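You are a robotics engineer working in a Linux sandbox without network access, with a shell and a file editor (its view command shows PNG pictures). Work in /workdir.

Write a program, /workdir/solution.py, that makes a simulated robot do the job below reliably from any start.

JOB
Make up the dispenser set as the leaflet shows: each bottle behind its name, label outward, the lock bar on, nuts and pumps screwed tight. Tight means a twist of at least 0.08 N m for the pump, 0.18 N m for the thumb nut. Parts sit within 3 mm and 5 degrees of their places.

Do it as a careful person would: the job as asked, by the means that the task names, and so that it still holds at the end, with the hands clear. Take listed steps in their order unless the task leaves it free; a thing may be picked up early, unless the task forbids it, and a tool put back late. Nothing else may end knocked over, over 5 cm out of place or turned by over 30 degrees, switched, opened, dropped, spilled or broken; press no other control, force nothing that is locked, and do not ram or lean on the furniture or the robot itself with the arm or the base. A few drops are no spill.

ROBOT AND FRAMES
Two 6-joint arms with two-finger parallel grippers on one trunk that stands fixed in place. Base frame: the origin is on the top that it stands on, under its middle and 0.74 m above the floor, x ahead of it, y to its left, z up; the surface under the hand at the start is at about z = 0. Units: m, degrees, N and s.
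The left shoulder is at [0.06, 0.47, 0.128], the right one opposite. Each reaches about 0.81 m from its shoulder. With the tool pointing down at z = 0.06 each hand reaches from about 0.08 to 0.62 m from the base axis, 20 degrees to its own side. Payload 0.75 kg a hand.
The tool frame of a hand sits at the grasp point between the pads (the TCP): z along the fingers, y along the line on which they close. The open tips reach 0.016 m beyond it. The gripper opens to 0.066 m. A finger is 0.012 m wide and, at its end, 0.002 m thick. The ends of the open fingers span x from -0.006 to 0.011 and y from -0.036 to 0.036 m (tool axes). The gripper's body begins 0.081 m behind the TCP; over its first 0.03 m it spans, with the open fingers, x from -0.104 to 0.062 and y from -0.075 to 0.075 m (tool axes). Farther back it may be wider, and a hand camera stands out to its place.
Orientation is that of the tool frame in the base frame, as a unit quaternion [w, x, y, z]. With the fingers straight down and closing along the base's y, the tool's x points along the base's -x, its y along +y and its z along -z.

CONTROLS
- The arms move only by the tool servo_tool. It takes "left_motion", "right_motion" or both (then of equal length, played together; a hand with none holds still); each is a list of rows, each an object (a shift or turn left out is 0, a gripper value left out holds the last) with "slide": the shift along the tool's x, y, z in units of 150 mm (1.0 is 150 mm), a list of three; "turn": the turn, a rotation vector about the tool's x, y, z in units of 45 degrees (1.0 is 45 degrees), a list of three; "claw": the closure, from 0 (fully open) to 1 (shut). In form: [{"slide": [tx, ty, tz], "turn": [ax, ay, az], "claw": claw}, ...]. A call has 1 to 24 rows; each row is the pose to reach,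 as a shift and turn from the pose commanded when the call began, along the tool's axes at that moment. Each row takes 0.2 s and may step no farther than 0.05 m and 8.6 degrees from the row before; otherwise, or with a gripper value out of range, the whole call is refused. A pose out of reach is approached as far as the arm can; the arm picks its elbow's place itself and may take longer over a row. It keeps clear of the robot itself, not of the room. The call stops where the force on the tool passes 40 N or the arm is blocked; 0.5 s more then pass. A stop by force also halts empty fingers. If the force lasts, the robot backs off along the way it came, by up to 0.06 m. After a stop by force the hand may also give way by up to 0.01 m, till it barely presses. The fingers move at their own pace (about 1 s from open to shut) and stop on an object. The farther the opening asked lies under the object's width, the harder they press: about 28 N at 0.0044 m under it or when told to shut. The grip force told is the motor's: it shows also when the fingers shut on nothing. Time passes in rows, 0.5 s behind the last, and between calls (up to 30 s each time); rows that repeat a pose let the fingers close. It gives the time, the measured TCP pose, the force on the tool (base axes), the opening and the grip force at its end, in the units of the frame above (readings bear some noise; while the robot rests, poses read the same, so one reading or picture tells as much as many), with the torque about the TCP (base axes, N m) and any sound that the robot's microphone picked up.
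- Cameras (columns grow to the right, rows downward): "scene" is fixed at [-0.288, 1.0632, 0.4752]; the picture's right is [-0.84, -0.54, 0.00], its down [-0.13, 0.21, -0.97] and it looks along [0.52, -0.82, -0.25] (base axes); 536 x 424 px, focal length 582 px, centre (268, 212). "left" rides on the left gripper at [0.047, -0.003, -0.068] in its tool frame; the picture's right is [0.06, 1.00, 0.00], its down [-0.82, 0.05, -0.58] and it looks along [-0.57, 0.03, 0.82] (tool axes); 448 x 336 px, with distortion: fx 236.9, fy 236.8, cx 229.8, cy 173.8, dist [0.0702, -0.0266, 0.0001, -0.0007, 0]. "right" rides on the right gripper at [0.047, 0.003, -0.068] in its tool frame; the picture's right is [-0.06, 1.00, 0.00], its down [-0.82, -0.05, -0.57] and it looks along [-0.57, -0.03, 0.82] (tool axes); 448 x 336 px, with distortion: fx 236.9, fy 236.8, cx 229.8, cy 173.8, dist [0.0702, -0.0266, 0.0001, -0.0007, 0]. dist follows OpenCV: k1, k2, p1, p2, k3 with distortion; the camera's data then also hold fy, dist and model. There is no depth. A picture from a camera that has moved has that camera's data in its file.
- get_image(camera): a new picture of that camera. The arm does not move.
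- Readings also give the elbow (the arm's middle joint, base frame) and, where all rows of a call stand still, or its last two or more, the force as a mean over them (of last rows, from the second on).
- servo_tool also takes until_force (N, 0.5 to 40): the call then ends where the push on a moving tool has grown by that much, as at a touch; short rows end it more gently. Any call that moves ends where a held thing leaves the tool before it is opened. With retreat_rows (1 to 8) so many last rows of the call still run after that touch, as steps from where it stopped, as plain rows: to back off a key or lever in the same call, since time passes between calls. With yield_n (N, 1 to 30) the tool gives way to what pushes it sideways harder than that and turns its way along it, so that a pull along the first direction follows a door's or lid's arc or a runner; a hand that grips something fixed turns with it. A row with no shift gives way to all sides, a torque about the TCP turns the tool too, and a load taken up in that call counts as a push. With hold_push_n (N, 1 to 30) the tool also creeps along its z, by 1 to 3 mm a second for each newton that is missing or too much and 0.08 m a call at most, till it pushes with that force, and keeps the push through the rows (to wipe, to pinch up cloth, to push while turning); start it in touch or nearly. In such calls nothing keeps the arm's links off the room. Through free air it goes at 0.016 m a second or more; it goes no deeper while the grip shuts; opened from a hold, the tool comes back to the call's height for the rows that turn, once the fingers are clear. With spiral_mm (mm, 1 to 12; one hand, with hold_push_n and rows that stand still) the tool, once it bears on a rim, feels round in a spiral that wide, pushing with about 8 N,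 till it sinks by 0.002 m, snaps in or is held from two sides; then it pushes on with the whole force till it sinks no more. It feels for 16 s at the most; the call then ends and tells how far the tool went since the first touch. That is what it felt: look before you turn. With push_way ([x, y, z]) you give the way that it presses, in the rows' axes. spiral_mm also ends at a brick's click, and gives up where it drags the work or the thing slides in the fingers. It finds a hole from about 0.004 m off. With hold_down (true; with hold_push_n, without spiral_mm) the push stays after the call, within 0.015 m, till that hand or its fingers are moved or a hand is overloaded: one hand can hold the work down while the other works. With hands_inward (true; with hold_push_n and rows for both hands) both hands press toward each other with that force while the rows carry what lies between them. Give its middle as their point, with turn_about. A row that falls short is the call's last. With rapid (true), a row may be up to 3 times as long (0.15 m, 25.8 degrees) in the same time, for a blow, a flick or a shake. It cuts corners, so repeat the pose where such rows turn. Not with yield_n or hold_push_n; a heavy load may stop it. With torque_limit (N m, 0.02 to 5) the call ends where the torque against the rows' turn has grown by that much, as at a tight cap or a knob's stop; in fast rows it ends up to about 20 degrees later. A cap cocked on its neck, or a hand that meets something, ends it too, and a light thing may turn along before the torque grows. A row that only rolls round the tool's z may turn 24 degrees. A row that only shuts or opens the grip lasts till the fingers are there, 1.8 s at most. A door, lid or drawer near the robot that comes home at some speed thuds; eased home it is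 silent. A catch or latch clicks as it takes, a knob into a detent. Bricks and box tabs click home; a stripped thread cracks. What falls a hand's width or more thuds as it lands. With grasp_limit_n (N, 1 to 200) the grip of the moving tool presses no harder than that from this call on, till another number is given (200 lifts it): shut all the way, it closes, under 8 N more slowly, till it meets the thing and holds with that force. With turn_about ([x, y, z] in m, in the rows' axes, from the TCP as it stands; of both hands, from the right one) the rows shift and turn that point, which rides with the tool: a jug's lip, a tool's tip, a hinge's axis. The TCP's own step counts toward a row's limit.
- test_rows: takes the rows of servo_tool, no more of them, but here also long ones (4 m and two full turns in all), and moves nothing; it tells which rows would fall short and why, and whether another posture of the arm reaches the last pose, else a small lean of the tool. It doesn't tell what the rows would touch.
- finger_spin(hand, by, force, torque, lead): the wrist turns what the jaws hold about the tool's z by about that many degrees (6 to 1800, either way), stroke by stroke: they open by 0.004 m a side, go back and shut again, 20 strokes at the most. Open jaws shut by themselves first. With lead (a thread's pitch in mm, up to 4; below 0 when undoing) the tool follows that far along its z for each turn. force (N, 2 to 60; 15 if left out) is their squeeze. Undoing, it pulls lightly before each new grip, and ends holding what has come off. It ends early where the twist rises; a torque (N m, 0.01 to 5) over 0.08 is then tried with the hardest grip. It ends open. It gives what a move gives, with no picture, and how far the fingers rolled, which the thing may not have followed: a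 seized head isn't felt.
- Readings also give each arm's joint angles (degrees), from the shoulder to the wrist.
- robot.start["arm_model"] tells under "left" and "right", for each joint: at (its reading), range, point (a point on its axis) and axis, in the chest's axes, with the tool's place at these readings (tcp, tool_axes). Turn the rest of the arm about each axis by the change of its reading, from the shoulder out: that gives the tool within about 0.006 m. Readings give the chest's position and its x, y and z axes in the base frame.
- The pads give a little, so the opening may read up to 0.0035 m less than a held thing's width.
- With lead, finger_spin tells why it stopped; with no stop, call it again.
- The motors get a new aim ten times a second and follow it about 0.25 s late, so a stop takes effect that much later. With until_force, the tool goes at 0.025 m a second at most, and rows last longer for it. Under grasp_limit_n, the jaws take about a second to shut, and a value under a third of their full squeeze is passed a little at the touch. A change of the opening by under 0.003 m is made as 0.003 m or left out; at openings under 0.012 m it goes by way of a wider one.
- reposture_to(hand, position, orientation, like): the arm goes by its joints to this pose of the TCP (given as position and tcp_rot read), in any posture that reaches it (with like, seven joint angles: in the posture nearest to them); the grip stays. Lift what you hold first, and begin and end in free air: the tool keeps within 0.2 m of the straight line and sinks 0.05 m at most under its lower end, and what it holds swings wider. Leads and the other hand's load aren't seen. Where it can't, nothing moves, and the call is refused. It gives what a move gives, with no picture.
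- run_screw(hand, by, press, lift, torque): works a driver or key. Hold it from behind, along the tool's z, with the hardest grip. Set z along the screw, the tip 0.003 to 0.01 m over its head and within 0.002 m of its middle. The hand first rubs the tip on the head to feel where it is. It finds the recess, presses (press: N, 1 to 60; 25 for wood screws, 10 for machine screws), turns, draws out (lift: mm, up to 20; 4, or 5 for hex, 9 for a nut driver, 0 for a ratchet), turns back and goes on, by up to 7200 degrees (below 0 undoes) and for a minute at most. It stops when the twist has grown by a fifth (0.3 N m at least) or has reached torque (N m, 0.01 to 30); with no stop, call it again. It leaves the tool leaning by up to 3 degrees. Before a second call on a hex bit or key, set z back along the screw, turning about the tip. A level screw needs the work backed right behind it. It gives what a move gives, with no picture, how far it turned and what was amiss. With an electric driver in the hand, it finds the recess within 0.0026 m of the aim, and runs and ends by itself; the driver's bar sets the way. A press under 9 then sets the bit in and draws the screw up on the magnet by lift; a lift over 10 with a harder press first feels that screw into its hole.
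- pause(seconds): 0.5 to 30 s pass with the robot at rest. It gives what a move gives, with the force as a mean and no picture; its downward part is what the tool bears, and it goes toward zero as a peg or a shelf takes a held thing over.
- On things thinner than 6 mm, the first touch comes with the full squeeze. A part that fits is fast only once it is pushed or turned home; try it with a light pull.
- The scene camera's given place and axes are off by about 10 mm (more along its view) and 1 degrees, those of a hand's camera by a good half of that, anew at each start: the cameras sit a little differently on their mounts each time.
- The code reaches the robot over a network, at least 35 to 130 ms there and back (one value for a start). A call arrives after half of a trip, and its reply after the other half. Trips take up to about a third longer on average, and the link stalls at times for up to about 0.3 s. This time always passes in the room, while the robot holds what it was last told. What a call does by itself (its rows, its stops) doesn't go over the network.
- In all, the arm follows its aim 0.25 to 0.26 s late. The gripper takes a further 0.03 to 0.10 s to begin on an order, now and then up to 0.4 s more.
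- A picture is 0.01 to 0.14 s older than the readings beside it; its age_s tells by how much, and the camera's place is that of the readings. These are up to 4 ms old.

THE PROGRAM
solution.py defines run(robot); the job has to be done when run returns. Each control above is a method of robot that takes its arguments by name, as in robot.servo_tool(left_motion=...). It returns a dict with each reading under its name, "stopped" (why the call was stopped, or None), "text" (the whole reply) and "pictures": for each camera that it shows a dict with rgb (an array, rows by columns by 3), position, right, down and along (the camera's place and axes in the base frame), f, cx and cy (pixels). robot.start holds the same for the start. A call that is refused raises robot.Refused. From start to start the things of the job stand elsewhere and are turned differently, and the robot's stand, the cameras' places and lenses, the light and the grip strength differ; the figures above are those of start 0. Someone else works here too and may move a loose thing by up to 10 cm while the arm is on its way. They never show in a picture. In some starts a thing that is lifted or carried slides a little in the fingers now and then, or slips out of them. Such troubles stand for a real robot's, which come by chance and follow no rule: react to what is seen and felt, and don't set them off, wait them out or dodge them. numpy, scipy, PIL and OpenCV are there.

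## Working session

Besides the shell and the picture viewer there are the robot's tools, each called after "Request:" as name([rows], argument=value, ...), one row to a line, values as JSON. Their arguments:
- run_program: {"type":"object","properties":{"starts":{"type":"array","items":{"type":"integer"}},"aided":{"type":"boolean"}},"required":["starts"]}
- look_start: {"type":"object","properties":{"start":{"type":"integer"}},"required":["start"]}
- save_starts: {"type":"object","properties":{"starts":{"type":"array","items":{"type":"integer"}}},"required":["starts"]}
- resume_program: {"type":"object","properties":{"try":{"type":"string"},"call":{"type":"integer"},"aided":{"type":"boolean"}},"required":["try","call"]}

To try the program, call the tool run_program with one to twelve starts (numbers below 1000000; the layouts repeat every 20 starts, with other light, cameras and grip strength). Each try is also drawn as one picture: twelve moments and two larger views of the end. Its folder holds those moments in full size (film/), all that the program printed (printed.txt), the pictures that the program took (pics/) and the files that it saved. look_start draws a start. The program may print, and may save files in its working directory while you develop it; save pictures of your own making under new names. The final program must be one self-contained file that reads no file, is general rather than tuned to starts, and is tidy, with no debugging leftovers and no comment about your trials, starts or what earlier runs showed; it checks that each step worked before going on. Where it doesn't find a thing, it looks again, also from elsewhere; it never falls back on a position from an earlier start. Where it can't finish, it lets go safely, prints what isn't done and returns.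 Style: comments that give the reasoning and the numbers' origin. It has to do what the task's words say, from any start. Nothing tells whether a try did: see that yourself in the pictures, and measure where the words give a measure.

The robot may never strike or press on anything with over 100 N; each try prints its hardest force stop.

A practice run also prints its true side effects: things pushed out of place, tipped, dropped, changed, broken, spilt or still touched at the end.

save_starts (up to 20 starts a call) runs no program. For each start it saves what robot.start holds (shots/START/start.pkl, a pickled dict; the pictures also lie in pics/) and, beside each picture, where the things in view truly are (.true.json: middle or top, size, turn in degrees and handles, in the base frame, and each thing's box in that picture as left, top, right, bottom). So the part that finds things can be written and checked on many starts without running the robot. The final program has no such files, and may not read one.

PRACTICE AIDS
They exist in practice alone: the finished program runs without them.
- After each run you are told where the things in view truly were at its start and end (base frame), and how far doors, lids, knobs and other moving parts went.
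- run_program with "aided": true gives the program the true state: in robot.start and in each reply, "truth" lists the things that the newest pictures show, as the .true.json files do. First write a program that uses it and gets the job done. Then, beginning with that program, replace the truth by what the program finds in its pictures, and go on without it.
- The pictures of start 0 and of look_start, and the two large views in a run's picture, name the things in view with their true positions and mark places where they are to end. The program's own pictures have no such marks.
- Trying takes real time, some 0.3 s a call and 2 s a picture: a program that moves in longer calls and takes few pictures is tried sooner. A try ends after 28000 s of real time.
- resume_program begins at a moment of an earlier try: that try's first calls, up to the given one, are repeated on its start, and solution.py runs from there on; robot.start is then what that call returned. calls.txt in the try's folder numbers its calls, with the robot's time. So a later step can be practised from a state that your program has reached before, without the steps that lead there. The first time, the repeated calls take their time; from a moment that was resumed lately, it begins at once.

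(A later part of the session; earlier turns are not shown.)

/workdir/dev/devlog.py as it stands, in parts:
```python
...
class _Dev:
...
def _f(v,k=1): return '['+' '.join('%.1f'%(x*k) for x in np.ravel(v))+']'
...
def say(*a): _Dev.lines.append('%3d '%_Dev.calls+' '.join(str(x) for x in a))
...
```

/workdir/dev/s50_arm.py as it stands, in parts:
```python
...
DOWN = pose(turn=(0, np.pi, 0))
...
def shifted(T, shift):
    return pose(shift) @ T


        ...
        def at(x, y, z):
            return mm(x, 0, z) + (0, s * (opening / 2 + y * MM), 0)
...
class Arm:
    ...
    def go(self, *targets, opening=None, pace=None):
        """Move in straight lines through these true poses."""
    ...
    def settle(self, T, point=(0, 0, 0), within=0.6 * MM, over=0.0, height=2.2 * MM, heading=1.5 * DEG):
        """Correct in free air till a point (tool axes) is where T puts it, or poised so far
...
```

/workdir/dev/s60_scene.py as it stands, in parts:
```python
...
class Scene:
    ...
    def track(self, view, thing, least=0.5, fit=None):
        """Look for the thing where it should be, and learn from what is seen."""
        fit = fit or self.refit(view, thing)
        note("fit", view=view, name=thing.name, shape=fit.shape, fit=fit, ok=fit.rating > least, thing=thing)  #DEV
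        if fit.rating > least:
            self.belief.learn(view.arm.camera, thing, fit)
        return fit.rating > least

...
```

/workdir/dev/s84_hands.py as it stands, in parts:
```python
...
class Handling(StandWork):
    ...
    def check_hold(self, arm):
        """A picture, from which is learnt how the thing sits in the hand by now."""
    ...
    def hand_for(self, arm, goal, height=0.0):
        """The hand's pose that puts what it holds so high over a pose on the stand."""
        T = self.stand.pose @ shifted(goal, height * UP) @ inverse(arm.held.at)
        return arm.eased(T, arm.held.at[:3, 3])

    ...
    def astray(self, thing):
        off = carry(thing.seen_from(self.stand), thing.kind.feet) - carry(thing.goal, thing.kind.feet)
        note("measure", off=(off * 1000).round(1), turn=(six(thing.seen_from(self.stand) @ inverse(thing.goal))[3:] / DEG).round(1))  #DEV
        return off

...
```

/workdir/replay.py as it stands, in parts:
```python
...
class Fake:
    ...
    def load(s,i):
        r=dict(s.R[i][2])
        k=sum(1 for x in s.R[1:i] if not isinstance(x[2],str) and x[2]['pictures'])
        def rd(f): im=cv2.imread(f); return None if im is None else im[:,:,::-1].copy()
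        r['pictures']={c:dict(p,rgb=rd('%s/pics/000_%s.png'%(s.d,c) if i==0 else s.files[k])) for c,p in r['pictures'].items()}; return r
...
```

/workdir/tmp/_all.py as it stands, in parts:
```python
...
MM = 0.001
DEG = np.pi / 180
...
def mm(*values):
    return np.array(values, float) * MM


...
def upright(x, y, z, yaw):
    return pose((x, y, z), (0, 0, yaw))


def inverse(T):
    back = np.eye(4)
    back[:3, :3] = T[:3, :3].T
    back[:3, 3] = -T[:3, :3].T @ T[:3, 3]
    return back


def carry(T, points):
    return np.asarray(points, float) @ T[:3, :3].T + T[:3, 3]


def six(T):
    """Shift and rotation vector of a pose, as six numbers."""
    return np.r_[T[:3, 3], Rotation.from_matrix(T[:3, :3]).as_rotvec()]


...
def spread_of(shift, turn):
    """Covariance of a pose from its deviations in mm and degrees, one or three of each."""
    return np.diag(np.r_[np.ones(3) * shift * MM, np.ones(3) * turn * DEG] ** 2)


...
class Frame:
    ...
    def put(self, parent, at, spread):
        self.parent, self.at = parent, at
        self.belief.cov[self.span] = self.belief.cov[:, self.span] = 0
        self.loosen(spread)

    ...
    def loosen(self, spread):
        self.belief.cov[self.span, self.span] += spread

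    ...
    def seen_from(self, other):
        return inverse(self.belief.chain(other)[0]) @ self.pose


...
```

View /workdir/tmp/m.png

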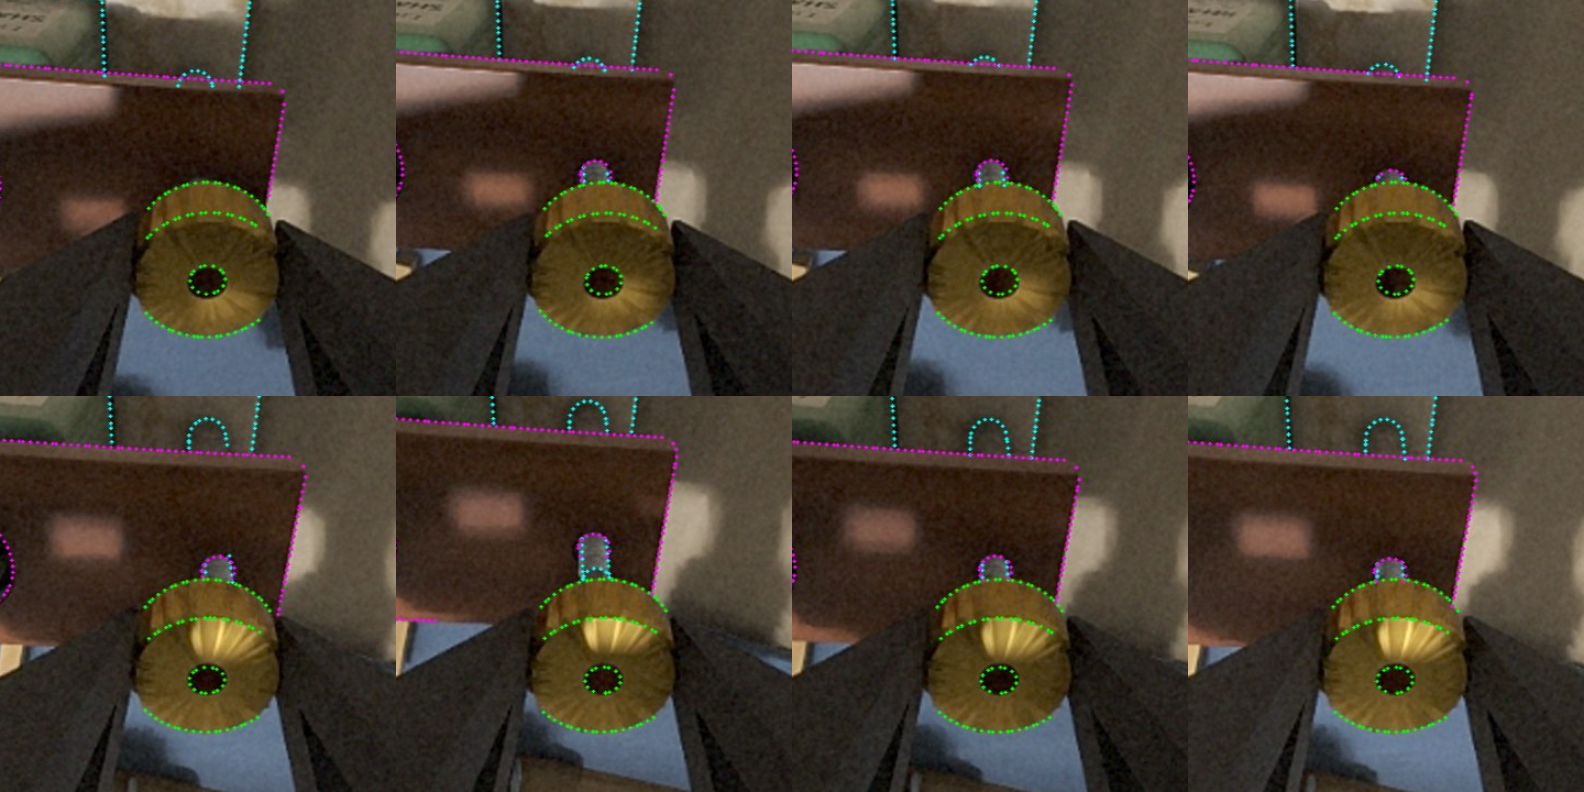

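```bash
cd /workdir; cat > dev/e8.py <<'E'
def resume(job):
    arm=job.left; nut=arm.held
    job.bar.put(job.stand,job.bar.goal,spread_of((.4,.4,.2),(.1,.05,.15)))
    for b in job.bottles: b.put(job.stand,b.goal,spread_of((.5,.5,.2),(.3,.3,1)))
    def look():
        arm.hand.loosen(spread_of(0.7,0.2)); v=job.check_hold(arm); job.track(v,job.stand); job.track(v,job.bar)
        T={t['name']:t for t in _Dev.replies[-1][2]['truth'][::-1] if t['centre'][2]>.05}
        n=T.get('thumb nut'); rel=nut.seen_from(job.stand)
        mid=upright(.2222,-.0026,0,-169.2*DEG)
        tr=_f(carry(inverse(mid),n['centre'])-nut.goal[:3,3]-(0,0,.0095),1000)+' t%d'%n['tilt'] if n else ''
        return _f(job.astray(nut),1000)+_f(six(rel@inverse(nut.goal))[3:5]/DEG)+' MID '+_f(carry(rel,(0,0,.0095))-nut.goal[:3,3]-(0,0,.0095),1000)+' TRUE '+tr
    for off in ((0,0),(0,-1),(0,-2),(0,-3),(0,-4),(0,-1.5),(0,-2.5),(0,0)):
        g=shifted(nut.goal,mm(*off,0)); P=nut.at[:3,3]
        arm.go(job.hand_for(arm,g,0.032),pace=0.008)
        a=look()
        arm.go(job.hand_for(arm,g,0.022),pace=0.004)
        ok=arm.settle(job.hand_for(arm,g,0.012),P,0.7*MM,0.009,4*MM)
        a0=look()
        arm.go(job.hand_for(arm,g,0.005),pace=0.002); a1=look()
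        say('PECK',off,ok,a,'\n  hover',a0,'\n  down',a1,_f(six(DOWN@nut.at)/[MM,MM,MM,DEG,DEG,DEG]))
E
python3 build.py dev/e8.py 024_start9 217
```

```text
1792 lines
```

Request:
resume_program(try="024_start9", call=217, aided=true)

```text
start 9: the program ran to its end; ended at 422 s after 87 calls; force stops 0; side effects: soap nut0 is still touched; picture: runs/026_start9/film.png
truly, at the start (base frame, m): dispenser stand middle [0.37, 0.033, 0.064], turned -177.0 degrees; shampoo bottle middle [0.343, 0.361, 0.068], turned -100.0 degrees; conditioner bottle middle [0.441, 0.343, 0.068], turned -100.0 degrees; body wash bottle middle [0.244, 0.379, 0.068], turned -100.0 degrees; lock bar middle [0.375, -0.118, 0.024], turned -6.0 degrees; pump middle [0.275, -0.198, 0.074], turned -96.0 degrees; pump middle [0.347, -0.188, 0.074], turned -63.0 degrees; pump middle [0.444, -0.215, 0.074], turned -96.0 degrees; thumb nut middle [0.377, 0.268, 0.016], turned -10.0 degrees; blue bottle tray middle [0.337, 0.326, 0.007], turned -100.0 degrees; blue pump tray middle [0.371, -0.162, 0.047], turned -96.0 degrees; dispenser leaflet middle [0.689, -0.02, 0.133], turned -88.0 degrees
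truly, at the end (base frame, m): dispenser stand middle [0.222, 0.003, 0.064], turned -167.0 degrees; shampoo bottle middle [0.287, 0.018, 0.074], turned -167.0 degrees; conditioner bottle middle [0.222, 0.002, 0.074], turned -167.0 degrees; body wash bottle middle [0.158, -0.013, 0.074], turned -167.0 degrees; lock bar middle [0.222, 0.002, 0.112], turned 13.0 degrees; pump middle [0.347, -0.188, 0.074], turned -63.0 degrees; pump middle [0.444, -0.215, 0.074], turned -96.0 degrees; thumb nut middle [0.341, 0.031, 0.131], turned -49.0 degrees; thumb nut middle [0.377, 0.268, 0.016], turned -10.0 degrees; blue pump tray middle [0.371, -0.162, 0.047], turned -96.0 degrees; blue bottle tray middle [0.337, 0.326, 0.007], turned -100.0 degrees; dispenser leaflet middle [0.689, -0.02, 0.133], turned -88.0 degrees
```

```bash
cd /workdir; grep -E -A2 "PECK|Trouble" runs/026_start9/dev.txt | grep -v '^--' | cut -c1-230; python3 - <<'E'
import pickle
R=pickle.load(open('runs/026_start9/log.pkl','rb'))['replies']
print([r[2].get('truth') for r in R if not isinstance(r[2],str) and r[2].get('pictures')][-1])
E
```

```text
225 PECK (0, 0) True [-0.7 0.6 23.5][-0.9 -0.1] MID [-0.7 0.8 23.5] TRUE [-1.5 2.6 23.5] t2 
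  hover [0.4 1.7 21.4][-0.0 -0.1] MID [0.4 1.7 21.4] TRUE [-0.3 3.4 21.5] t1 
  down [0.7 -0.3 13.6][-5.6 0.6] MID [0.8 0.6 13.5] TRUE [-0.3 3.4 11.5] t1 [-3.4 -0.1 -23.6 0.2 6.2 -0.1]
238 PECK (0, -1) False [1.6 0.1 14.3][-2.0 -0.4] MID [1.5 0.4 14.3] TRUE [-0.3 3.4 12.5] t3 
  hover [-0.5 -0.4 23.4][0.2 0.2] MID [-0.4 -0.4 23.4] TRUE [-1.7 1.6 21.5] t5 
  down [-0.7 0.5 13.7][-1.6 0.3] MID [-0.7 0.7 13.7] TRUE [-2.5 2.8 12.5] t3 [-4.2 -0.1 -23.0 0.2 8.7 -0.1]
251 PECK (0, -2) False [1.6 -1.2 18.4][-2.0 -0.4] MID [1.5 -0.8 18.4] TRUE [0.3 1.2 16.5] t3 
  hover [0.5 -0.1 20.6][0.3 0.3] MID [0.6 -0.1 20.6] TRUE [-0.7 1.4 19.5] t5 
  down [1.0 1.9 12.4][0.5 -0.2] MID [1.0 1.8 12.4] TRUE [-0.5 2.4 11.5] t1 [-4.1 -0.1 -23.0 0.2 9.2 -0.1]
264 PECK (0, -3) True [1.3 -3.2 22.0][-1.4 -0.5] MID [1.2 -2.9 22.0] TRUE [-0.5 -2.7 21.5] t3 
  hover [0.0 -1.2 23.3][0.3 0.1] MID [0.0 -1.3 23.3] TRUE [-1.3 -1.5 22.5] t0 
  down [1.0 -0.4 6.6][0.4 0.1] MID [1.0 -0.5 6.6] TRUE [-0.1 -0.7 5.5] t0 [-4.0 -0.1 -23.2 0.1 9.5 -0.1]
273 PECK (0, -4) True [0.9 -0.4 16.6][-1.8 -0.0] MID [0.9 -0.1 16.6] TRUE [-0.7 -3.7 15.5] t0 
  hover [-0.2 -1.4 17.4][2.2 0.3] MID [-0.2 -1.7 17.4] TRUE [-2.2 -6.4 16.5] t2 
  down [-1.1 -3.3 12.6][0.2 -0.1] MID [-1.2 -3.4 12.6] TRUE [-3.6 -8.2 11.5] t1 [-3.4 0.0 -23.4 0.4 7.3 -0.1]
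286 PECK (0, -1.5) False [-3.1 -1.3 21.6][-1.5 -0.5] MID [-3.2 -1.0 21.6] TRUE [-5.2 -5.9 21.5] t2 
  hover [1.6 -0.8 21.9][0.6 -0.4] MID [1.6 -0.8 21.9] TRUE [-0.1 -5.8 21.5] t2 
  down [1.1 0.2 6.2][0.1 0.1] MID [1.1 0.2 6.2] TRUE [-0.8 -4.7 5.5] t0 [-3.2 0.0 -23.1 0.5 7.5 -0.1]
294 PECK (0, -2.5) True [0.4 -2.4 18.5][-1.2 -0.5] MID [0.3 -2.2 18.5] TRUE [-2.2 -6.4 18.5] t1 
  hover [-0.2 -1.1 21.0][0.8 0.3] MID [-0.1 -1.2 21.0] TRUE [-2.0 -5.5 20.5] t2 
  down [-0.0 3.4 12.2][-5.5 0.7] MID [0.1 4.4 12.2] TRUE [-2.0 -5.5 11.5] t6 [-4.6 0.2 -21.9 0.7 13.5 -0.1]
304 PECK (0, 0) True [2.7 0.2 15.4][-1.8 -1.4] MID [2.5 0.5 15.4] TRUE [0.4 -9.0 14.5] t4 
  hover [-0.9 1.8 20.4][1.1 0.4] MID [-0.8 1.6 20.4] TRUE [-2.6 -8.4 19.5] t2 
  down [0.9 -0.1 6.8][0.0 0.1] MID [0.9 -0.1 6.8] TRUE [-1.0 -10.7 5.5] t0 [-4.6 0.1 -22.1 0.8 12.5 -0.2]
[{'name': 'dispenser stand', 'centre': [0.222, 0.003, 0.064], 'size': [0.274, 0.08, 0.128], 'yaw': -167.0, 'tilt': 0, 'foot_top_z': [0.0, 0.128]}, {'name': 'shampoo bottle', 'centre': [0.287, 0.018, 0.074], 'size': [0.048, 0.048, 0.123], 'yaw': -167.0, 'tilt': 0, 'foot_top_z': [0.012, 0.135]}, {'name': 'conditioner bottle', 'centre': [0.222, 0.002, 0.074], 'size': [0.048, 0.048, 0.123], 'yaw': -167.0, 'tilt': 0, 'foot_top_z': [0.012, 0.135]}, {'name': 'body wash bottle', 'centre': [0.158, -0.013, 0.074], 'size': [0.048, 0.048, 0.123], 'yaw': -167.0, 'tilt': 0, 'foot_top_z': [0.012, 0.135]}, {'name': 'lock bar', 'centre': [0.222, 0.002, 0.112], 'size': [0.274, 0.044, 0.008], 'yaw': 13.0, 'tilt': 0, 'foot_top_z': [0.108, 0.116]}, {'name': 'pump', 'centre': [0.347, -0.188, 0.074], 'size': [0.032, 0.045, 0.12], 'yaw': -63.0, 'tilt': 1, 'foot_top_z': [0.013, 0.135]}, {'name': 'pump', 'centre': [0.444, -0.215, 0.074], 'size': [0.032, 0.045, 0.12], 'yaw':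 -96.0, 'tilt': 0, 'foot_top_z': [0.014, 0.134]}, {'name': 'thumb nut', 'centre': [0.341, 0.031, 0.131], 'size': [0.026, 0.026, 0.019], 'yaw': -49.0, 'tilt': 0, 'foot_top_z': [0.122, 0.141]}, {'name': 'thumb nut', 'centre': [0.377, 0.268, 0.016], 'size': [0.026, 0.026, 0.019], 'yaw': -10.0, 'tilt': 0, 'foot_top_z': [0.006, 0.025]}, {'name': 'blue pump tray', 'centre': [0.371, -0.162, 0.047], 'size': [0.2, 0.31, 0.094], 'yaw': -96.0, 'tilt': 0, 'foot_top_z': [0.0, 0.094]}, {'name': 'blue bottle tray', 'centre': [0.337, 0.326, 0.007], 'size': [0.2, 0.31, 0.014], 'yaw': -100.0, 'tilt': 0, 'foot_top_z': [0.0, 0.014]}, {'name': 'dispenser leaflet', 'centre': [0.689, -0.02, 0.133], 'size': [0.42, 0.193, 0.265], 'yaw': -88.0, 'tilt': 0, 'foot_top_z': [0.0, 0.265]}]
```

```bash
cd /workdir; ls dev; wc -l dev/s*.py; cat dev/s00_head.py dev/s30_parts.py
```

```text
bundle.py
dbg.py
devlog.py
e1.py
e2.py
e3.py
e4.py
e5.py
e6.py
e7.py
e8.py
geo.py
kin0.py
p2.py
p3.py
p4.py
p5.py
p6.py
probe_lib.py
s00_head.py
s10_shapes.py
s20_view.py
s30_parts.py
s40_belief.py
s50_arm.py
s60_scene.py
s70_moves.py
s80_stand.py
s84_hands.py
s86_bottles.py
s88_bar.py
s90_nuts.py
t1.py
t2.py
   90 dev/s00_head.py
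  181 dev/s10_shapes.py
  212 dev/s20_view.py
   76 dev/s30_parts.py
  106 dev/s40_belief.py
  362 dev/s50_arm.py
  165 dev/s60_scene.py
   54 dev/s70_moves.py
  152 dev/s80_stand.py
  159 dev/s84_hands.py
   80 dev/s86_bottles.py
   33 dev/s88_bar.py
   22 dev/s90_nuts.py
 1692 total
"""Make up the dispenser set."""
import itertools

import cv2
import numpy as np
from scipy.spatial.transform import Rotation

MM = 0.001
DEG = np.pi / 180
UP = np.array([0.0, 0.0, 1.0])


class Trouble(Exception):
    """A step did not work out; the caller may try it again."""


# ---------------------------------------------------------------- poses (4 x 4)

def mm(*values):
    return np.array(values, float) * MM


def pose(shift=(0, 0, 0), turn=(0, 0, 0)):
    """The pose with this origin and this rotation vector (radians)."""
    T = np.eye(4)
    T[:3, :3] = cv2.Rodrigues(np.array(turn, float))[0]
    T[:3, 3] = shift
    return T


def upright(x, y, z, yaw):
    return pose((x, y, z), (0, 0, yaw))


def inverse(T):
    back = np.eye(4)
    back[:3, :3] = T[:3, :3].T
    back[:3, 3] = -T[:3, :3].T @ T[:3, 3]
    return back


def carry(T, points):
    return np.asarray(points, float) @ T[:3, :3].T + T[:3, 3]


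def six(T):
    """Shift and rotation vector of a pose, as six numbers."""
    return np.r_[T[:3, 3], Rotation.from_matrix(T[:3, :3]).as_rotvec()]


def unsix(v):
    return pose(v[:3], v[3:])


def adjoint(T):
    """Takes a small motion (shift, turn) given in frame T into T's parent frame."""
    R, (x, y, z) = T[:3, :3], T[:3, 3]
    A = np.zeros((6, 6))
    A[:3, :3] = A[3:, 3:] = R
    A[:3, 3:] = np.array([[0, -z, y], [z, 0, -x], [-y, x, 0]]) @ R
    return A


def spread_of(shift, turn):
    """Covariance of a pose from its deviations in mm and degrees, one or three of each."""
    return np.diag(np.r_[np.ones(3) * shift * MM, np.ones(3) * turn * DEG] ** 2)


def yaw_of(T):
    return np.arctan2(T[1, 0], T[0, 0])


def tilt_of(T):
    return np.arccos(np.clip(T[2, 2], -1, 1))


def wrap(angle, period=2 * np.pi):
    return (angle + period / 2) % period - period / 2


def heading_of(v):
    return np.arctan2(v[1], v[0])


def length(v):
    return float(np.linalg.norm(v))


def unit(v):
    return np.asarray(v, float) / (length(v) + 1e-12)


# ---------------------------------------------------------------- the parts
# Sizes were measured in close pictures of the parts. Each part's frame has z up
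# its axis and its front (names, label, nozzle) toward -y.

PITCH = 66 * MM             # from pocket to pocket
POST = 122 * MM             # from the stand's middle to each post
DECK = 35 * MM              # top of the stand's base
POCKET_FLOOR = 12 * MM
BAR_SEAT = 108 * MM         # the posts' shoulders
STUD_TIP = 128 * MM
BOTTLE_SHOULDER = 95 * MM
BOTTLE_TOP = 123 * MM
BAR_THICKNESS = 8 * MM
TUBE = 80 * MM              # a pump's dip tube, under its collar
TRAY_FLOOR = 6 * MM
RACK_TOP = 94 * MM

# Colours as ranges of hue (degrees), saturation and brightness; see View.coloured.
COLOURS = {
    "green": ((105, 175), (0.22, 9), (8, 256)),
    "white": ((-181, 181), (0, 0.19), (55, 256)),
    "orange": ((43, 63), (0.75, 9), (12, 256)),
    "brass": ((60, 90), (0.6, 9), (15, 256)),
    "red wood": ((15, 50), (0.25, 1.15), (8, 256)),
    "pine": ((48, 80), (0.42, 1.1), (12, 256)),
    "black": ((-181, 181), (0, 0.45), (0, 75)),
    "blue": ((-165, -105), (0.2, 9), (12, 256)),
}


class Kind:
    """A sort of part. heart holds points inside it, which from every side lie within
    its outline; period is the turn about z after which its shape looks the same;
    shapes under tail show only while it is out of its holder."""

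    def __init__(self, shapes, heart, period, tail=(), weight=0.0, feet=((0, 0, 0),)):
        self.shape, self.whole, self.weight = Group(shapes), Group([*shapes, *tail]), weight
        self.skin, self.heart, self.period = self.whole.skin, np.array(heart) * MM, period
        self.feet = np.array(feet, float)
        self.middle = self.heart.mean(0) * (0, 0, 1)
        self.radius = np.linalg.norm(self.shape.skin[:, :2], axis=1).max()


def stand_kind():
    shapes = [Block(mm(-137, -40, 0), (137 * MM, 40 * MM, DECK), sunk=1.5 * MM)]
    for k in (-1, 0, 1):    # a pocket shows best at the foot of its chamfer
        corners = [(k * PITCH + i * 24.8 * MM, j * 24.8 * MM, DECK - 1.5 * MM)
                   for i, j in ((-1, -1), (1, -1), (1, 1), (-1, 1))]
        shapes.append(Mark(outline(corners, dark=1)))
    for x in (-POST, POST):
        shapes += [Rod(x, 0, 6 * MM, DECK, BAR_SEAT),
                   Rod(x, 0, 2.75 * MM, BAR_SEAT, STUD_TIP, rims=("top",))]
    return Kind(shapes, [(x, 0, 30) for x in (-100, 0, 100)], np.pi)


STAND = stand_kind()
BOTTLE = Kind([Block(mm(-24, -24, 0), (24 * MM, 24 * MM, BOTTLE_SHOULDER), rounding=5 * MM),
               Rod(0, 0, 10.9 * MM, BOTTLE_SHOULDER + 2 * MM, BOTTLE_TOP, rims=("top",)),
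               Mark(circle(0, 0, BOTTLE_TOP, 8.2 * MM, dark=1))],
              list(itertools.product((-17, 0, 17), (-17, 0, 17), (8, 35, 60, 88))), np.pi / 2, weight=2.3)
BAR = Kind([Plate(mm(-137, -22, 0), (137 * MM, 22 * MM, BAR_THICKNESS), 1.5 * MM,
                  [(k * PITCH, 12.7 * MM) for k in (-1, 0, 1)] + [(-POST, 3.5 * MM), (POST, 3.5 * MM)])],
           list(itertools.product((-110, -95, -38, -28, 28, 38, 95, 110), (-14, 0, 14), (6,))), np.pi,
           weight=0.6, feet=((-POST, 0, 0), (POST, 0, 0)))
NUT = Kind([Rod(0, 0, *mm(13, 8, 19)), Rod(0, 0, *mm(7, 0, 8), rims=("foot",)),
            Mark(circle(0, 0, *mm(19, 3), dark=1))],
           list(itertools.product((-7, 0, 7), (-7, 7), (13, 17))), 0)
PUMP = Kind([Rod(0, 0, *mm(16, 0, 18), dark=1), Rod(0, 0, *mm(6, 18, 29), rims=(), dark=1),
             Rod(0, 0, *mm(11.5, 29, 39.5), dark=1), Block(mm(-3.3, -29, 32), mm(3.3, -11.5, 38.5))],
            list(itertools.product((-9, 0, 9), (-9, 0, 9), (4, 14)))
            + list(itertools.product((-6, 6), (-6, 6), (34,))) + [(0, -18, 35), (0, -25, 35)], 2 * np.pi,
            tail=[Rod(0, 0, 3 * MM, -TUBE, 0, rims=())])
RACK = Kind([Block(mm(-120, -18, 6), (120 * MM, 18 * MM, RACK_TOP))],
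            list(itertools.product((-110, -55, -30, 30, 55, 110), (0,), (30, 60, 90))), np.pi)
```

```bash
cd /workdir; cat dev/s50_arm.py
```

```text
# ---------------------------------------------------------------- arms

JOINTS = [0, 1, 3, 4, 5, 6]     # the third of the seven listed joints is fixed
# Waist and elbow stick and slip in steps of up to 0.8 degrees, the wrist hardly at all.
# So fine moves are made sideways by the wrist and in height by the shoulder, which
# stands as high as the work and therefore moves it straight up and down.
FINE = [1, 3, 4, 5]
GAPE = 66 * MM
DOWN = pose(turn=(0, np.pi, 0))
PADS = mm(2.5, 0, 0)            # the line midway between the fingertips, in the tool's frame
WRIST = (0, 0, -0.2)            # where the last three axes meet, in the tool's frame
# Upper arm and forearm span 0.604 m when straight; the arm still tracks well at 0.599.
STRETCH = 0.598
# A wall stands 0.08 m beyond the right shoulder, and the elbow is 0.07 m wide.
ELBOW_LIMIT = -0.497
# A joint rests this far behind its aim, whichever way it came. The figures are 0.7 of
# the measured play, since too much allowance would make a correction overshoot.
PLAY = np.array([0.1, 0.38, 0.38, 0.1, 0.1, 0.35]) * DEG
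# How far each joint gives under a load, per N m.
GIVE = np.array([0, 1.0, 0.5, 1.5, 1.5, 0]) * DEG
# What joint zeros alone leave unexplained of the hand's true pose.
WANDER = spread_of((1.5, 1.5, 2.0), 0.3)


def hand_pose(position, heading, lean=0.0):
    """Fingers down, the camera looking toward heading, the tips leant that way."""
    return upright(*position, heading) @ pose(turn=(0, -lean, 0)) @ DOWN


def shifted(T, shift):
    return pose(shift) @ T


def raised(T, height):
    """The pose moved straight up to this height, if it is lower."""
    return shifted(T, UP * max(0, height - T[2, 3]))


def fingers(opening):
    """The outline of both fingers in the tool's frame, as the hand's camera sees it."""
    rows = []
    for s in (-1, 1):
        def at(x, y, z):
            return mm(x, 0, z) + (0, s * (opening / 2 + y * MM), 0)
        rows += [stroke(at(7.35, 0, 16), at(-2.35, 0, 16), (0, s, 0)),
                 stroke(at(7.35, 2, 16), at(13.7, 16.1, -16), (-1, 0, 0)),
                 stroke(at(-2.35, 0, 16), at(-15.2, 3.5, -20), (0, s, 0))]
    return Group([Mark(np.vstack(rows), (0, 0, -1))])


def finger_hulls(opening):
    """Points whose hull takes in a finger, with 1 mm to spare, for each finger."""
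    hull = mm((6.2, -0.8, 17), (6.2, 4, 17), (-4.6, -0.8, 17), (-4.6, 4, 17), (14.5, -0.8, -24),
              (14.5, 22, -24), (-19, 3, -24), (-19, 22, -24), (17, -0.8, -38), (17, 50, -30),
              (-35, 3, -60), (-35, 50, -60)) + (0, opening / 2, 0)
    return hull, hull * (1, -1, 1)


def hand_clearance(points, opening):
    """About how near these points (tool frame) come to the hand, whose outline was
    measured in pictures from the other hand's camera."""
    x, y, z = points[:, 0], np.abs(points[:, 1]), points[:, 2]
    back = np.clip(16 * MM - z, 0, 66 * MM)     # the fingers thicken behind their tips
    out = y - opening / 2
    finger = np.max([z - 16 * MM, 0.95 * (x - 7.5 * MM - 0.33 * back), 0.95 * (-2.5 * MM - 0.37 * back - x),
                     0.09 * back - out, 0.9 * (out - 2 * MM - 0.44 * back)], axis=0)
    rail = np.max([z + 79 * MM, np.abs(x) - 16 * MM, y - 77 * MM], axis=0)
    body = np.max([z + 88 * MM, x - 35 * MM, -110 * MM - x, y - 28 * MM], axis=0)
    camera = np.linalg.norm(points - mm(52, 0, -83), axis=1) - 16 * MM
    return np.min([finger, rail, body, camera], initial=1.0)


class Joints(Frame):
    """The tool's frame as the joints place it; its errors are the joints' zeros."""

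    def __init__(self, belief, model, chest):
        # Deviations as found by fitting the zeros to pictures of the stand.
        super().__init__(belief, spread=np.diag((np.array([2, 0.7, 0.7, 4, 2, 2.5]) * DEG) ** 2))
        self.zeros = np.zeros(6)
        self.model_angles = np.array(model["at"])[JOINTS] * DEG
        self.limits = np.array(model["range"])[JOINTS] * DEG
        self.points = np.array(model["point"])[JOINTS] + chest
        self.axes = [unit(model["axis"][j]) for j in JOINTS]
        turn = Rotation.from_matrix(np.array(model["tool_axes"]).T).as_rotvec()
        self.model_tool = pose(np.array(model["tcp"]) + chest, turn)
        self.shoulder = self.points[1]
        self.angles = self.model_angles

    def forward(self, angles):
        """The tool's pose, its motion (in its axes) with each joint, and the joints' places."""
        T, axes, points = np.eye(4), np.empty((6, 3)), np.empty((6, 3))
        for j, angle in enumerate(angles - self.model_angles):
            axes[j], points[j] = T[:3, :3] @ self.axes[j], carry(T, self.points[j])
            step = pose(turn=self.axes[j] * angle)
            step[:3, 3] = self.points[j] - step[:3, :3] @ self.points[j]
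            T = T @ step
        T = T @ self.model_tool
        back = T[:3, :3].T
        return T, np.vstack([back @ np.cross(axes, T[:3, 3] - points).T, back @ axes.T]), points

    def guess(self, T):
        """Angles to solve from: elbow up, the waist facing the wrist, the roll about right."""
        def bearings(T):
            return np.array([heading_of(carry(T, WRIST) - self.shoulder), heading_of(T[:3, 0])])

        swing, turn = bearings(T) - bearings(self.model_tool)
        waist = self.model_angles[0] + self.axes[0][2] * swing
        roll = self.model_angles[5] + self.axes[5][2] * (turn - swing)
        return np.array([waist, 0.3, 1.2, 0, 1.6, roll])

    def backward(self, T, angles):
        """The angles nearest to these that bring the tool to T, or None."""
        for _ in range(25):
            now, J, _ = self.forward(angles)
            error = six(inverse(now) @ T)
            if np.abs(error).max() < 1e-5:
                return angles
            step = np.linalg.solve(J.T @ J + 1e-6 * np.eye(6), J.T @ error)
            angles = angles + step / max(1, np.abs(step).max() / 0.5)
        return None

    def local(self):
        return self.forward(self.angles + self.zeros)[:2]

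    def correct(self, change):
        self.zeros = self.zeros + change


class Arm:
    """One arm, moved to true poses: joint zeros, sag and play are allowed for."""

    def __init__(self, robot, side, belief):
        self.robot, self.side, start = robot, side, robot.start
        self.sign = 1 if side == "left" else -1
        self.joints = Joints(belief, start["arm_model"][side], np.array(start["chest position"]))
        self.hand = Frame(belief, self.joints, spread=WANDER)
        self.take(start)
        self.read_then = self.read()
        self.told_mount = inverse(self.read_then) @ View(start["pictures"][side]).told
        self.camera = Frame(belief, self.hand, self.told_mount, spread_of(4.5, 0.4))
        self.fingers = Frame(belief, self.hand, spread=spread_of(0.5, 0.1))
        self.aim = self.joints.angles       # the angles last commanded
        self.adrift = False                 # whether those are only guessed
        self.sag = np.zeros(6)              # how far from its aim each joint rests, load aside
        self.held = None

    def take(self, reply):
        """Keep this arm's readings from a reply."""
        w, x, y, z = reply[self.side + "_tcp_rot"]
        T = pose(reply[self.side + "_position"], Rotation.from_quat([x, y, z, w]).as_rotvec())
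        self.joints.angles = np.array(reply[self.side + "_joint angles"])[JOINTS] * DEG
        self.refine(T)
        self.opening = reply[self.side + "_opening"]
        self.squeeze = reply[self.side + "_finger_force"]

    def refine(self, T):
        """A read pose is finer than the joint readings, which come in 0.1 degrees."""
        angles = self.joints.backward(T, self.joints.angles)
        if angles is not None:
            self.joints.angles = angles

    def read(self):
        return self.joints.forward(self.joints.angles)[0]

    @property
    def pose(self):
        return self.hand.pose

    def overreach(self, T):
        """How far the wrist would be beyond the arm's stretch."""
        return length(carry(T, WRIST) - self.joints.shoulder) - STRETCH

    def solve(self, T):
        """The readings at which the hand truly is at T, or None if it cannot get there."""
        if self.overreach(T) > 0:
            return None
        T = T @ inverse(self.hand.at)
        angles = self.joints.backward(T, self.joints.guess(T))
        if angles is None:
            return None
        angles = wrap(angles - self.joints.zeros)
        low, high = self.joints.limits.T
        if (angles < low + 3 * DEG).any() or (angles > high - 3 * DEG).any():
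            return None
        return angles if self.joints.forward(angles)[2][2, 1] > ELBOW_LIMIT else None

    def eased(self, T, pivot=(0, 0, 0)):
        """T, leant about a point (tool axes) just enough to bring it within reach."""
        pivot = carry(T, pivot)
        axis = unit(np.cross(pivot - self.joints.shoulder, UP))
        for lean in np.arange(0, 31, 0.5) * DEG:
            leant = pose(pivot, axis * lean) @ pose(-pivot) @ T
            if self.overreach(leant) <= 0:
                return leant
        return T

    def hanging(self, angles):
        """How far the aim has to lie beyond these angles for the joints to rest at them."""
        T, J, _ = self.joints.forward(angles)
        return self.sag + GIVE * (self.held.kind.weight if self.held else 0) * (T[2, :3] @ J[:3])

    def call(self, control, **options):
        """Run a control and keep its readings. Rows count from the commanded pose, and
        after a stop or a row that fell short that is no longer known."""
        reply = getattr(self.robot, control)(**options)
        self.take(reply)
        reply["halted"] = reply["stopped"] or next((key for key in reply if "out of reach" in key), None)
        if reply["halted"] or control == "finger_spin" or "hold_push_n" in options:
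            self.aim, self.adrift = self.joints.angles + self.hanging(self.joints.angles), True
        return reply

    def relax(self):
        """Take the strain off the arm by aiming, in absolute terms, at where it is."""
        aim = self.joints.angles + self.hanging(self.joints.angles)
        T = self.joints.forward(aim)[0]
        x, y, z, w = Rotation.from_matrix(T[:3, :3]).as_quat().tolist()
        try:
            if not self.call("reposture_to", hand=self.side, position=T[:3, 3].tolist(), orientation=[w, x, y, z],
                             like=np.insert(aim / DEG, 2, 0).tolist())["halted"]:
                self.aim, self.adrift = aim, False
        except self.robot.Refused:
            a = self.joints.forward(self.aim)[0]
            self.play_rows([a @ unsix(s * six(inverse(a) @ T)) for s in (0.25, 0.5, 0.75, 1)], aim)

    def play_rows(self, poses, aim, opening=None, **options):
        """Command these read poses, the last of which has the angles aim."""
        start = self.joints.forward(self.aim)[0]
        for first in range(0, len(poses), 24):
            rows, turn = [], np.zeros(3)
            for T in poses[first:first + 24]:
                step = six(inverse(start) @ T)
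                # Past half a turn the rotation vector has to go on, not flip.
                if step[3:] @ turn < 0 and length(turn) > 2:
                    step[3:] *= 1 - 2 * np.pi / length(step[3:])
                turn = step[3:]
                rows.append({"slide": (step[:3] / 0.15).tolist(), "turn": (turn / (45 * DEG)).tolist()})
                if opening is not None:
                    rows[-1]["claw"] = float(np.clip(1 - opening / GAPE, 0, 1))
            self.aim, start = aim, T
            reply = self.call("servo_tool", **{self.side + "_motion": rows}, **options)
            if reply["halted"]:
                break
        return reply

    def go(self, *targets, opening=None, pace=None):
        """Move in straight lines through these true poses."""
        pace = pace or (0.022 if self.held else 0.035)      # m a row, of 0.05 allowed
        if self.adrift:
            self.relax()
        # What has been learnt of the sag holds only nearby.
        self.sag *= np.exp(-length(targets[-1][:3, 3] - self.pose[:3, 3]) / 0.5)
        poses, aim, before = [], self.aim, self.joints.angles
        for T in targets:
            angles = self.solve(T)
            if angles is None:
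                note("unreachable", T=T)  #DEV
                raise Trouble(f"the {self.side} hand cannot reach {T[:3, 3].round(3)}")
            new_aim = angles + self.hanging(angles) + PLAY * np.clip((angles - before) / (0.1 * DEG), -1, 1)
            # Turning as the joints would takes the wrist the way round that it can go.
            blend = [self.joints.forward(aim + s * (new_aim - aim))[0] for s in np.linspace(0, 1, 7)]
            turn = 6 * max(length(six(inverse(a) @ b)[3:]) for a, b in zip(blend, blend[1:]))
            way = blend[-1][:3, 3] - blend[0][:3, 3]
            count = int(max(length(way) / pace, turn / (8 * DEG))) + 1
            for s in np.arange(1, count + 1) / count:
                poses.append(self.joints.forward(aim + s * (new_aim - aim))[0])
                poses[-1][:3, 3] = blend[0][:3, 3] + s * way
            aim, before = new_aim, angles
        was = self.joints.angles  #DEV
        reply = self.play_rows(poses + poses[-1:], aim, opening)    # a still row to come to rest
        note("go", side=self.side, T=targets[-1], at=self.pose, stopped=reply["halted"], arm=self, before=was)  #DEV
        if reply["halted"]:
            raise Trouble(f"the {self.side} arm was stopped: {reply['halted'][:80]}")

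    def turn_joints(self, changes, opening=None, **options):
        """Add each of these changes in turn, a row each, to the joints' aim as it stands."""
        if self.adrift:
            self.relax()
        aims = [self.aim + change for change in changes]
        reply = self.play_rows([self.joints.forward(aim)[0] for aim in aims], aims[-1], opening, **options)
        if reply["stopped"] and not options or reply["halted"] and not reply["stopped"]:
            raise Trouble(f"the {self.side} arm was stopped: {reply['halted'][:80]}")
        return reply

    def leverage(self, point, change=0):
        """The hand's pose after a change of the joints, and how a point of it (x, y, z in
        the room) and its heading move there with each joint."""
        T, J, _ = self.joints.forward(self.joints.angles + self.joints.zeros + change)
        turn = T[:3, :3] @ J[3:]
        shift = T[:3, :3] @ J[:3] + np.cross(turn.T, T[:3, :3] @ point).T
        return T @ self.hand.at, np.vstack([shift, turn[2]])

    def lacking(self, T, point):
        """How the FINE joints have to turn to give a point of the hand the place, and the
        hand the heading, that they have at T."""
        change = np.zeros(6)
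        for _ in range(3):
            now, J = self.leverage(point, change)
            error = np.r_[carry(T, point) - carry(now, point), six(T @ inverse(now))[5]]
            change[FINE] += np.linalg.solve(J[:, FINE], error)
        return change

    def poised(self, T, height):
        """The pose so high over T from which the shoulder alone lowers the hand to T."""
        lever = (T[:3, 3] - self.joints.shoulder) * (1, 1, 0)
        axis = np.cross((carry(T, WRIST) - self.joints.shoulder) * (1, 1, 0), UP)
        return pose(self.joints.shoulder, unit(axis) * height / length(lever)) @ pose(-self.joints.shoulder) @ T

    def settle(self, T, point=(0, 0, 0), within=0.6 * MM, over=0.0, height=2.2 * MM, heading=1.5 * DEG):
        """Correct in free air till a point (tool axes) is where T puts it, or poised so far
        over that; the other figures are tolerances. Tells whether it got there."""
        for attempt in range(8):
            change, J = self.lacking(T, point), self.leverage(point)[1]
            rise = change[1] * J[2, 1] + over
            aside = length(J[:2, 3:] @ change[3:])
            note("settle", aside=aside * 1000, rise=rise * 1000, roll=change[5] / DEG, lag=(self.aim - self.joints.angles) / DEG)  #DEV
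            if aside < within and abs(rise) < height and abs(change[5]) < heading:
                return True
            if aside > 7 * MM:      # the wrist alone would lean the hand by over 2 degrees
                self.go(self.poised(T, over))
                self.sag += 0.6 * np.clip(self.solve(self.poised(T, over)) - self.joints.angles, -DEG, DEG)
            elif attempt < 7:
                change[1] = rise / J[2, 1] if abs(rise) >= height else 0
                self.turn_joints(np.outer((0.5, 1, 1), change))
        return False

    def dip(self, depth, point, pace=2 * MM):
        """Lower a point of the hand by the shoulder alone, which keeps its line."""
        change = np.eye(6)[1] * -depth / self.leverage(point)[1][2, 1]
        self.turn_joints(np.outer(np.r_[spaced(0, abs(depth), pace)[1:] / abs(depth), 1], change))

    def stir(self, point, radii, sink, twist=0.0):
        """Circle a point of the hand three times by the wrist, the radius going from one value
        to the other, while sinking by so much; twist is a rocking about the upright."""
        s = np.arange(1, 23) / 22
        radius = np.interp(s, (0, 0.1, 0.95, 1), (0, *radii, 0))
        ways = np.c_[radius * np.cos(6 * np.pi * s), radius * np.sin(6 * np.pi * s), -sink * s,
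                     twist * np.sin(10 * np.pi * s)]
        changes = np.zeros((23, 6))
        changes[:, FINE] = np.linalg.solve(self.leverage(point)[1][:, FINE], np.vstack([ways, ways[-1]]).T).T
        self.turn_joints(changes)

    def set_fingers(self, opening):
        """Open or shut the fingers, and wait for them."""
        self.play_rows([self.joints.forward(self.aim)[0]], self.aim, opening)

    def view(self, picture=None):
        """A picture from the hand's camera, the fingers masked."""
        view = View(picture or self.robot.get_image(camera=self.side)["pictures"][self.side])
        self.refine(view.told @ inverse(self.told_mount))
        # The wander is alike in poses within about 0.2 m and 140 degrees of each other.
        moved = six(inverse(self.read_then) @ self.read())
        apart = length(moved[:3]) ** 2 / 0.2 ** 2 + length(moved[3:]) ** 2 / 2.5 ** 2
        self.hand.fade(np.exp(-apart / 2 - 0.005), WANDER)
        self.read_then = self.read()
        view.arm, view.pose = self, self.camera.pose
        view.whole = view.free.copy()
        for hull in finger_hulls(self.opening):
            view.cover(carry(inverse(self.camera.at), hull))
        note("view", view=view)  #DEV
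        return view
```

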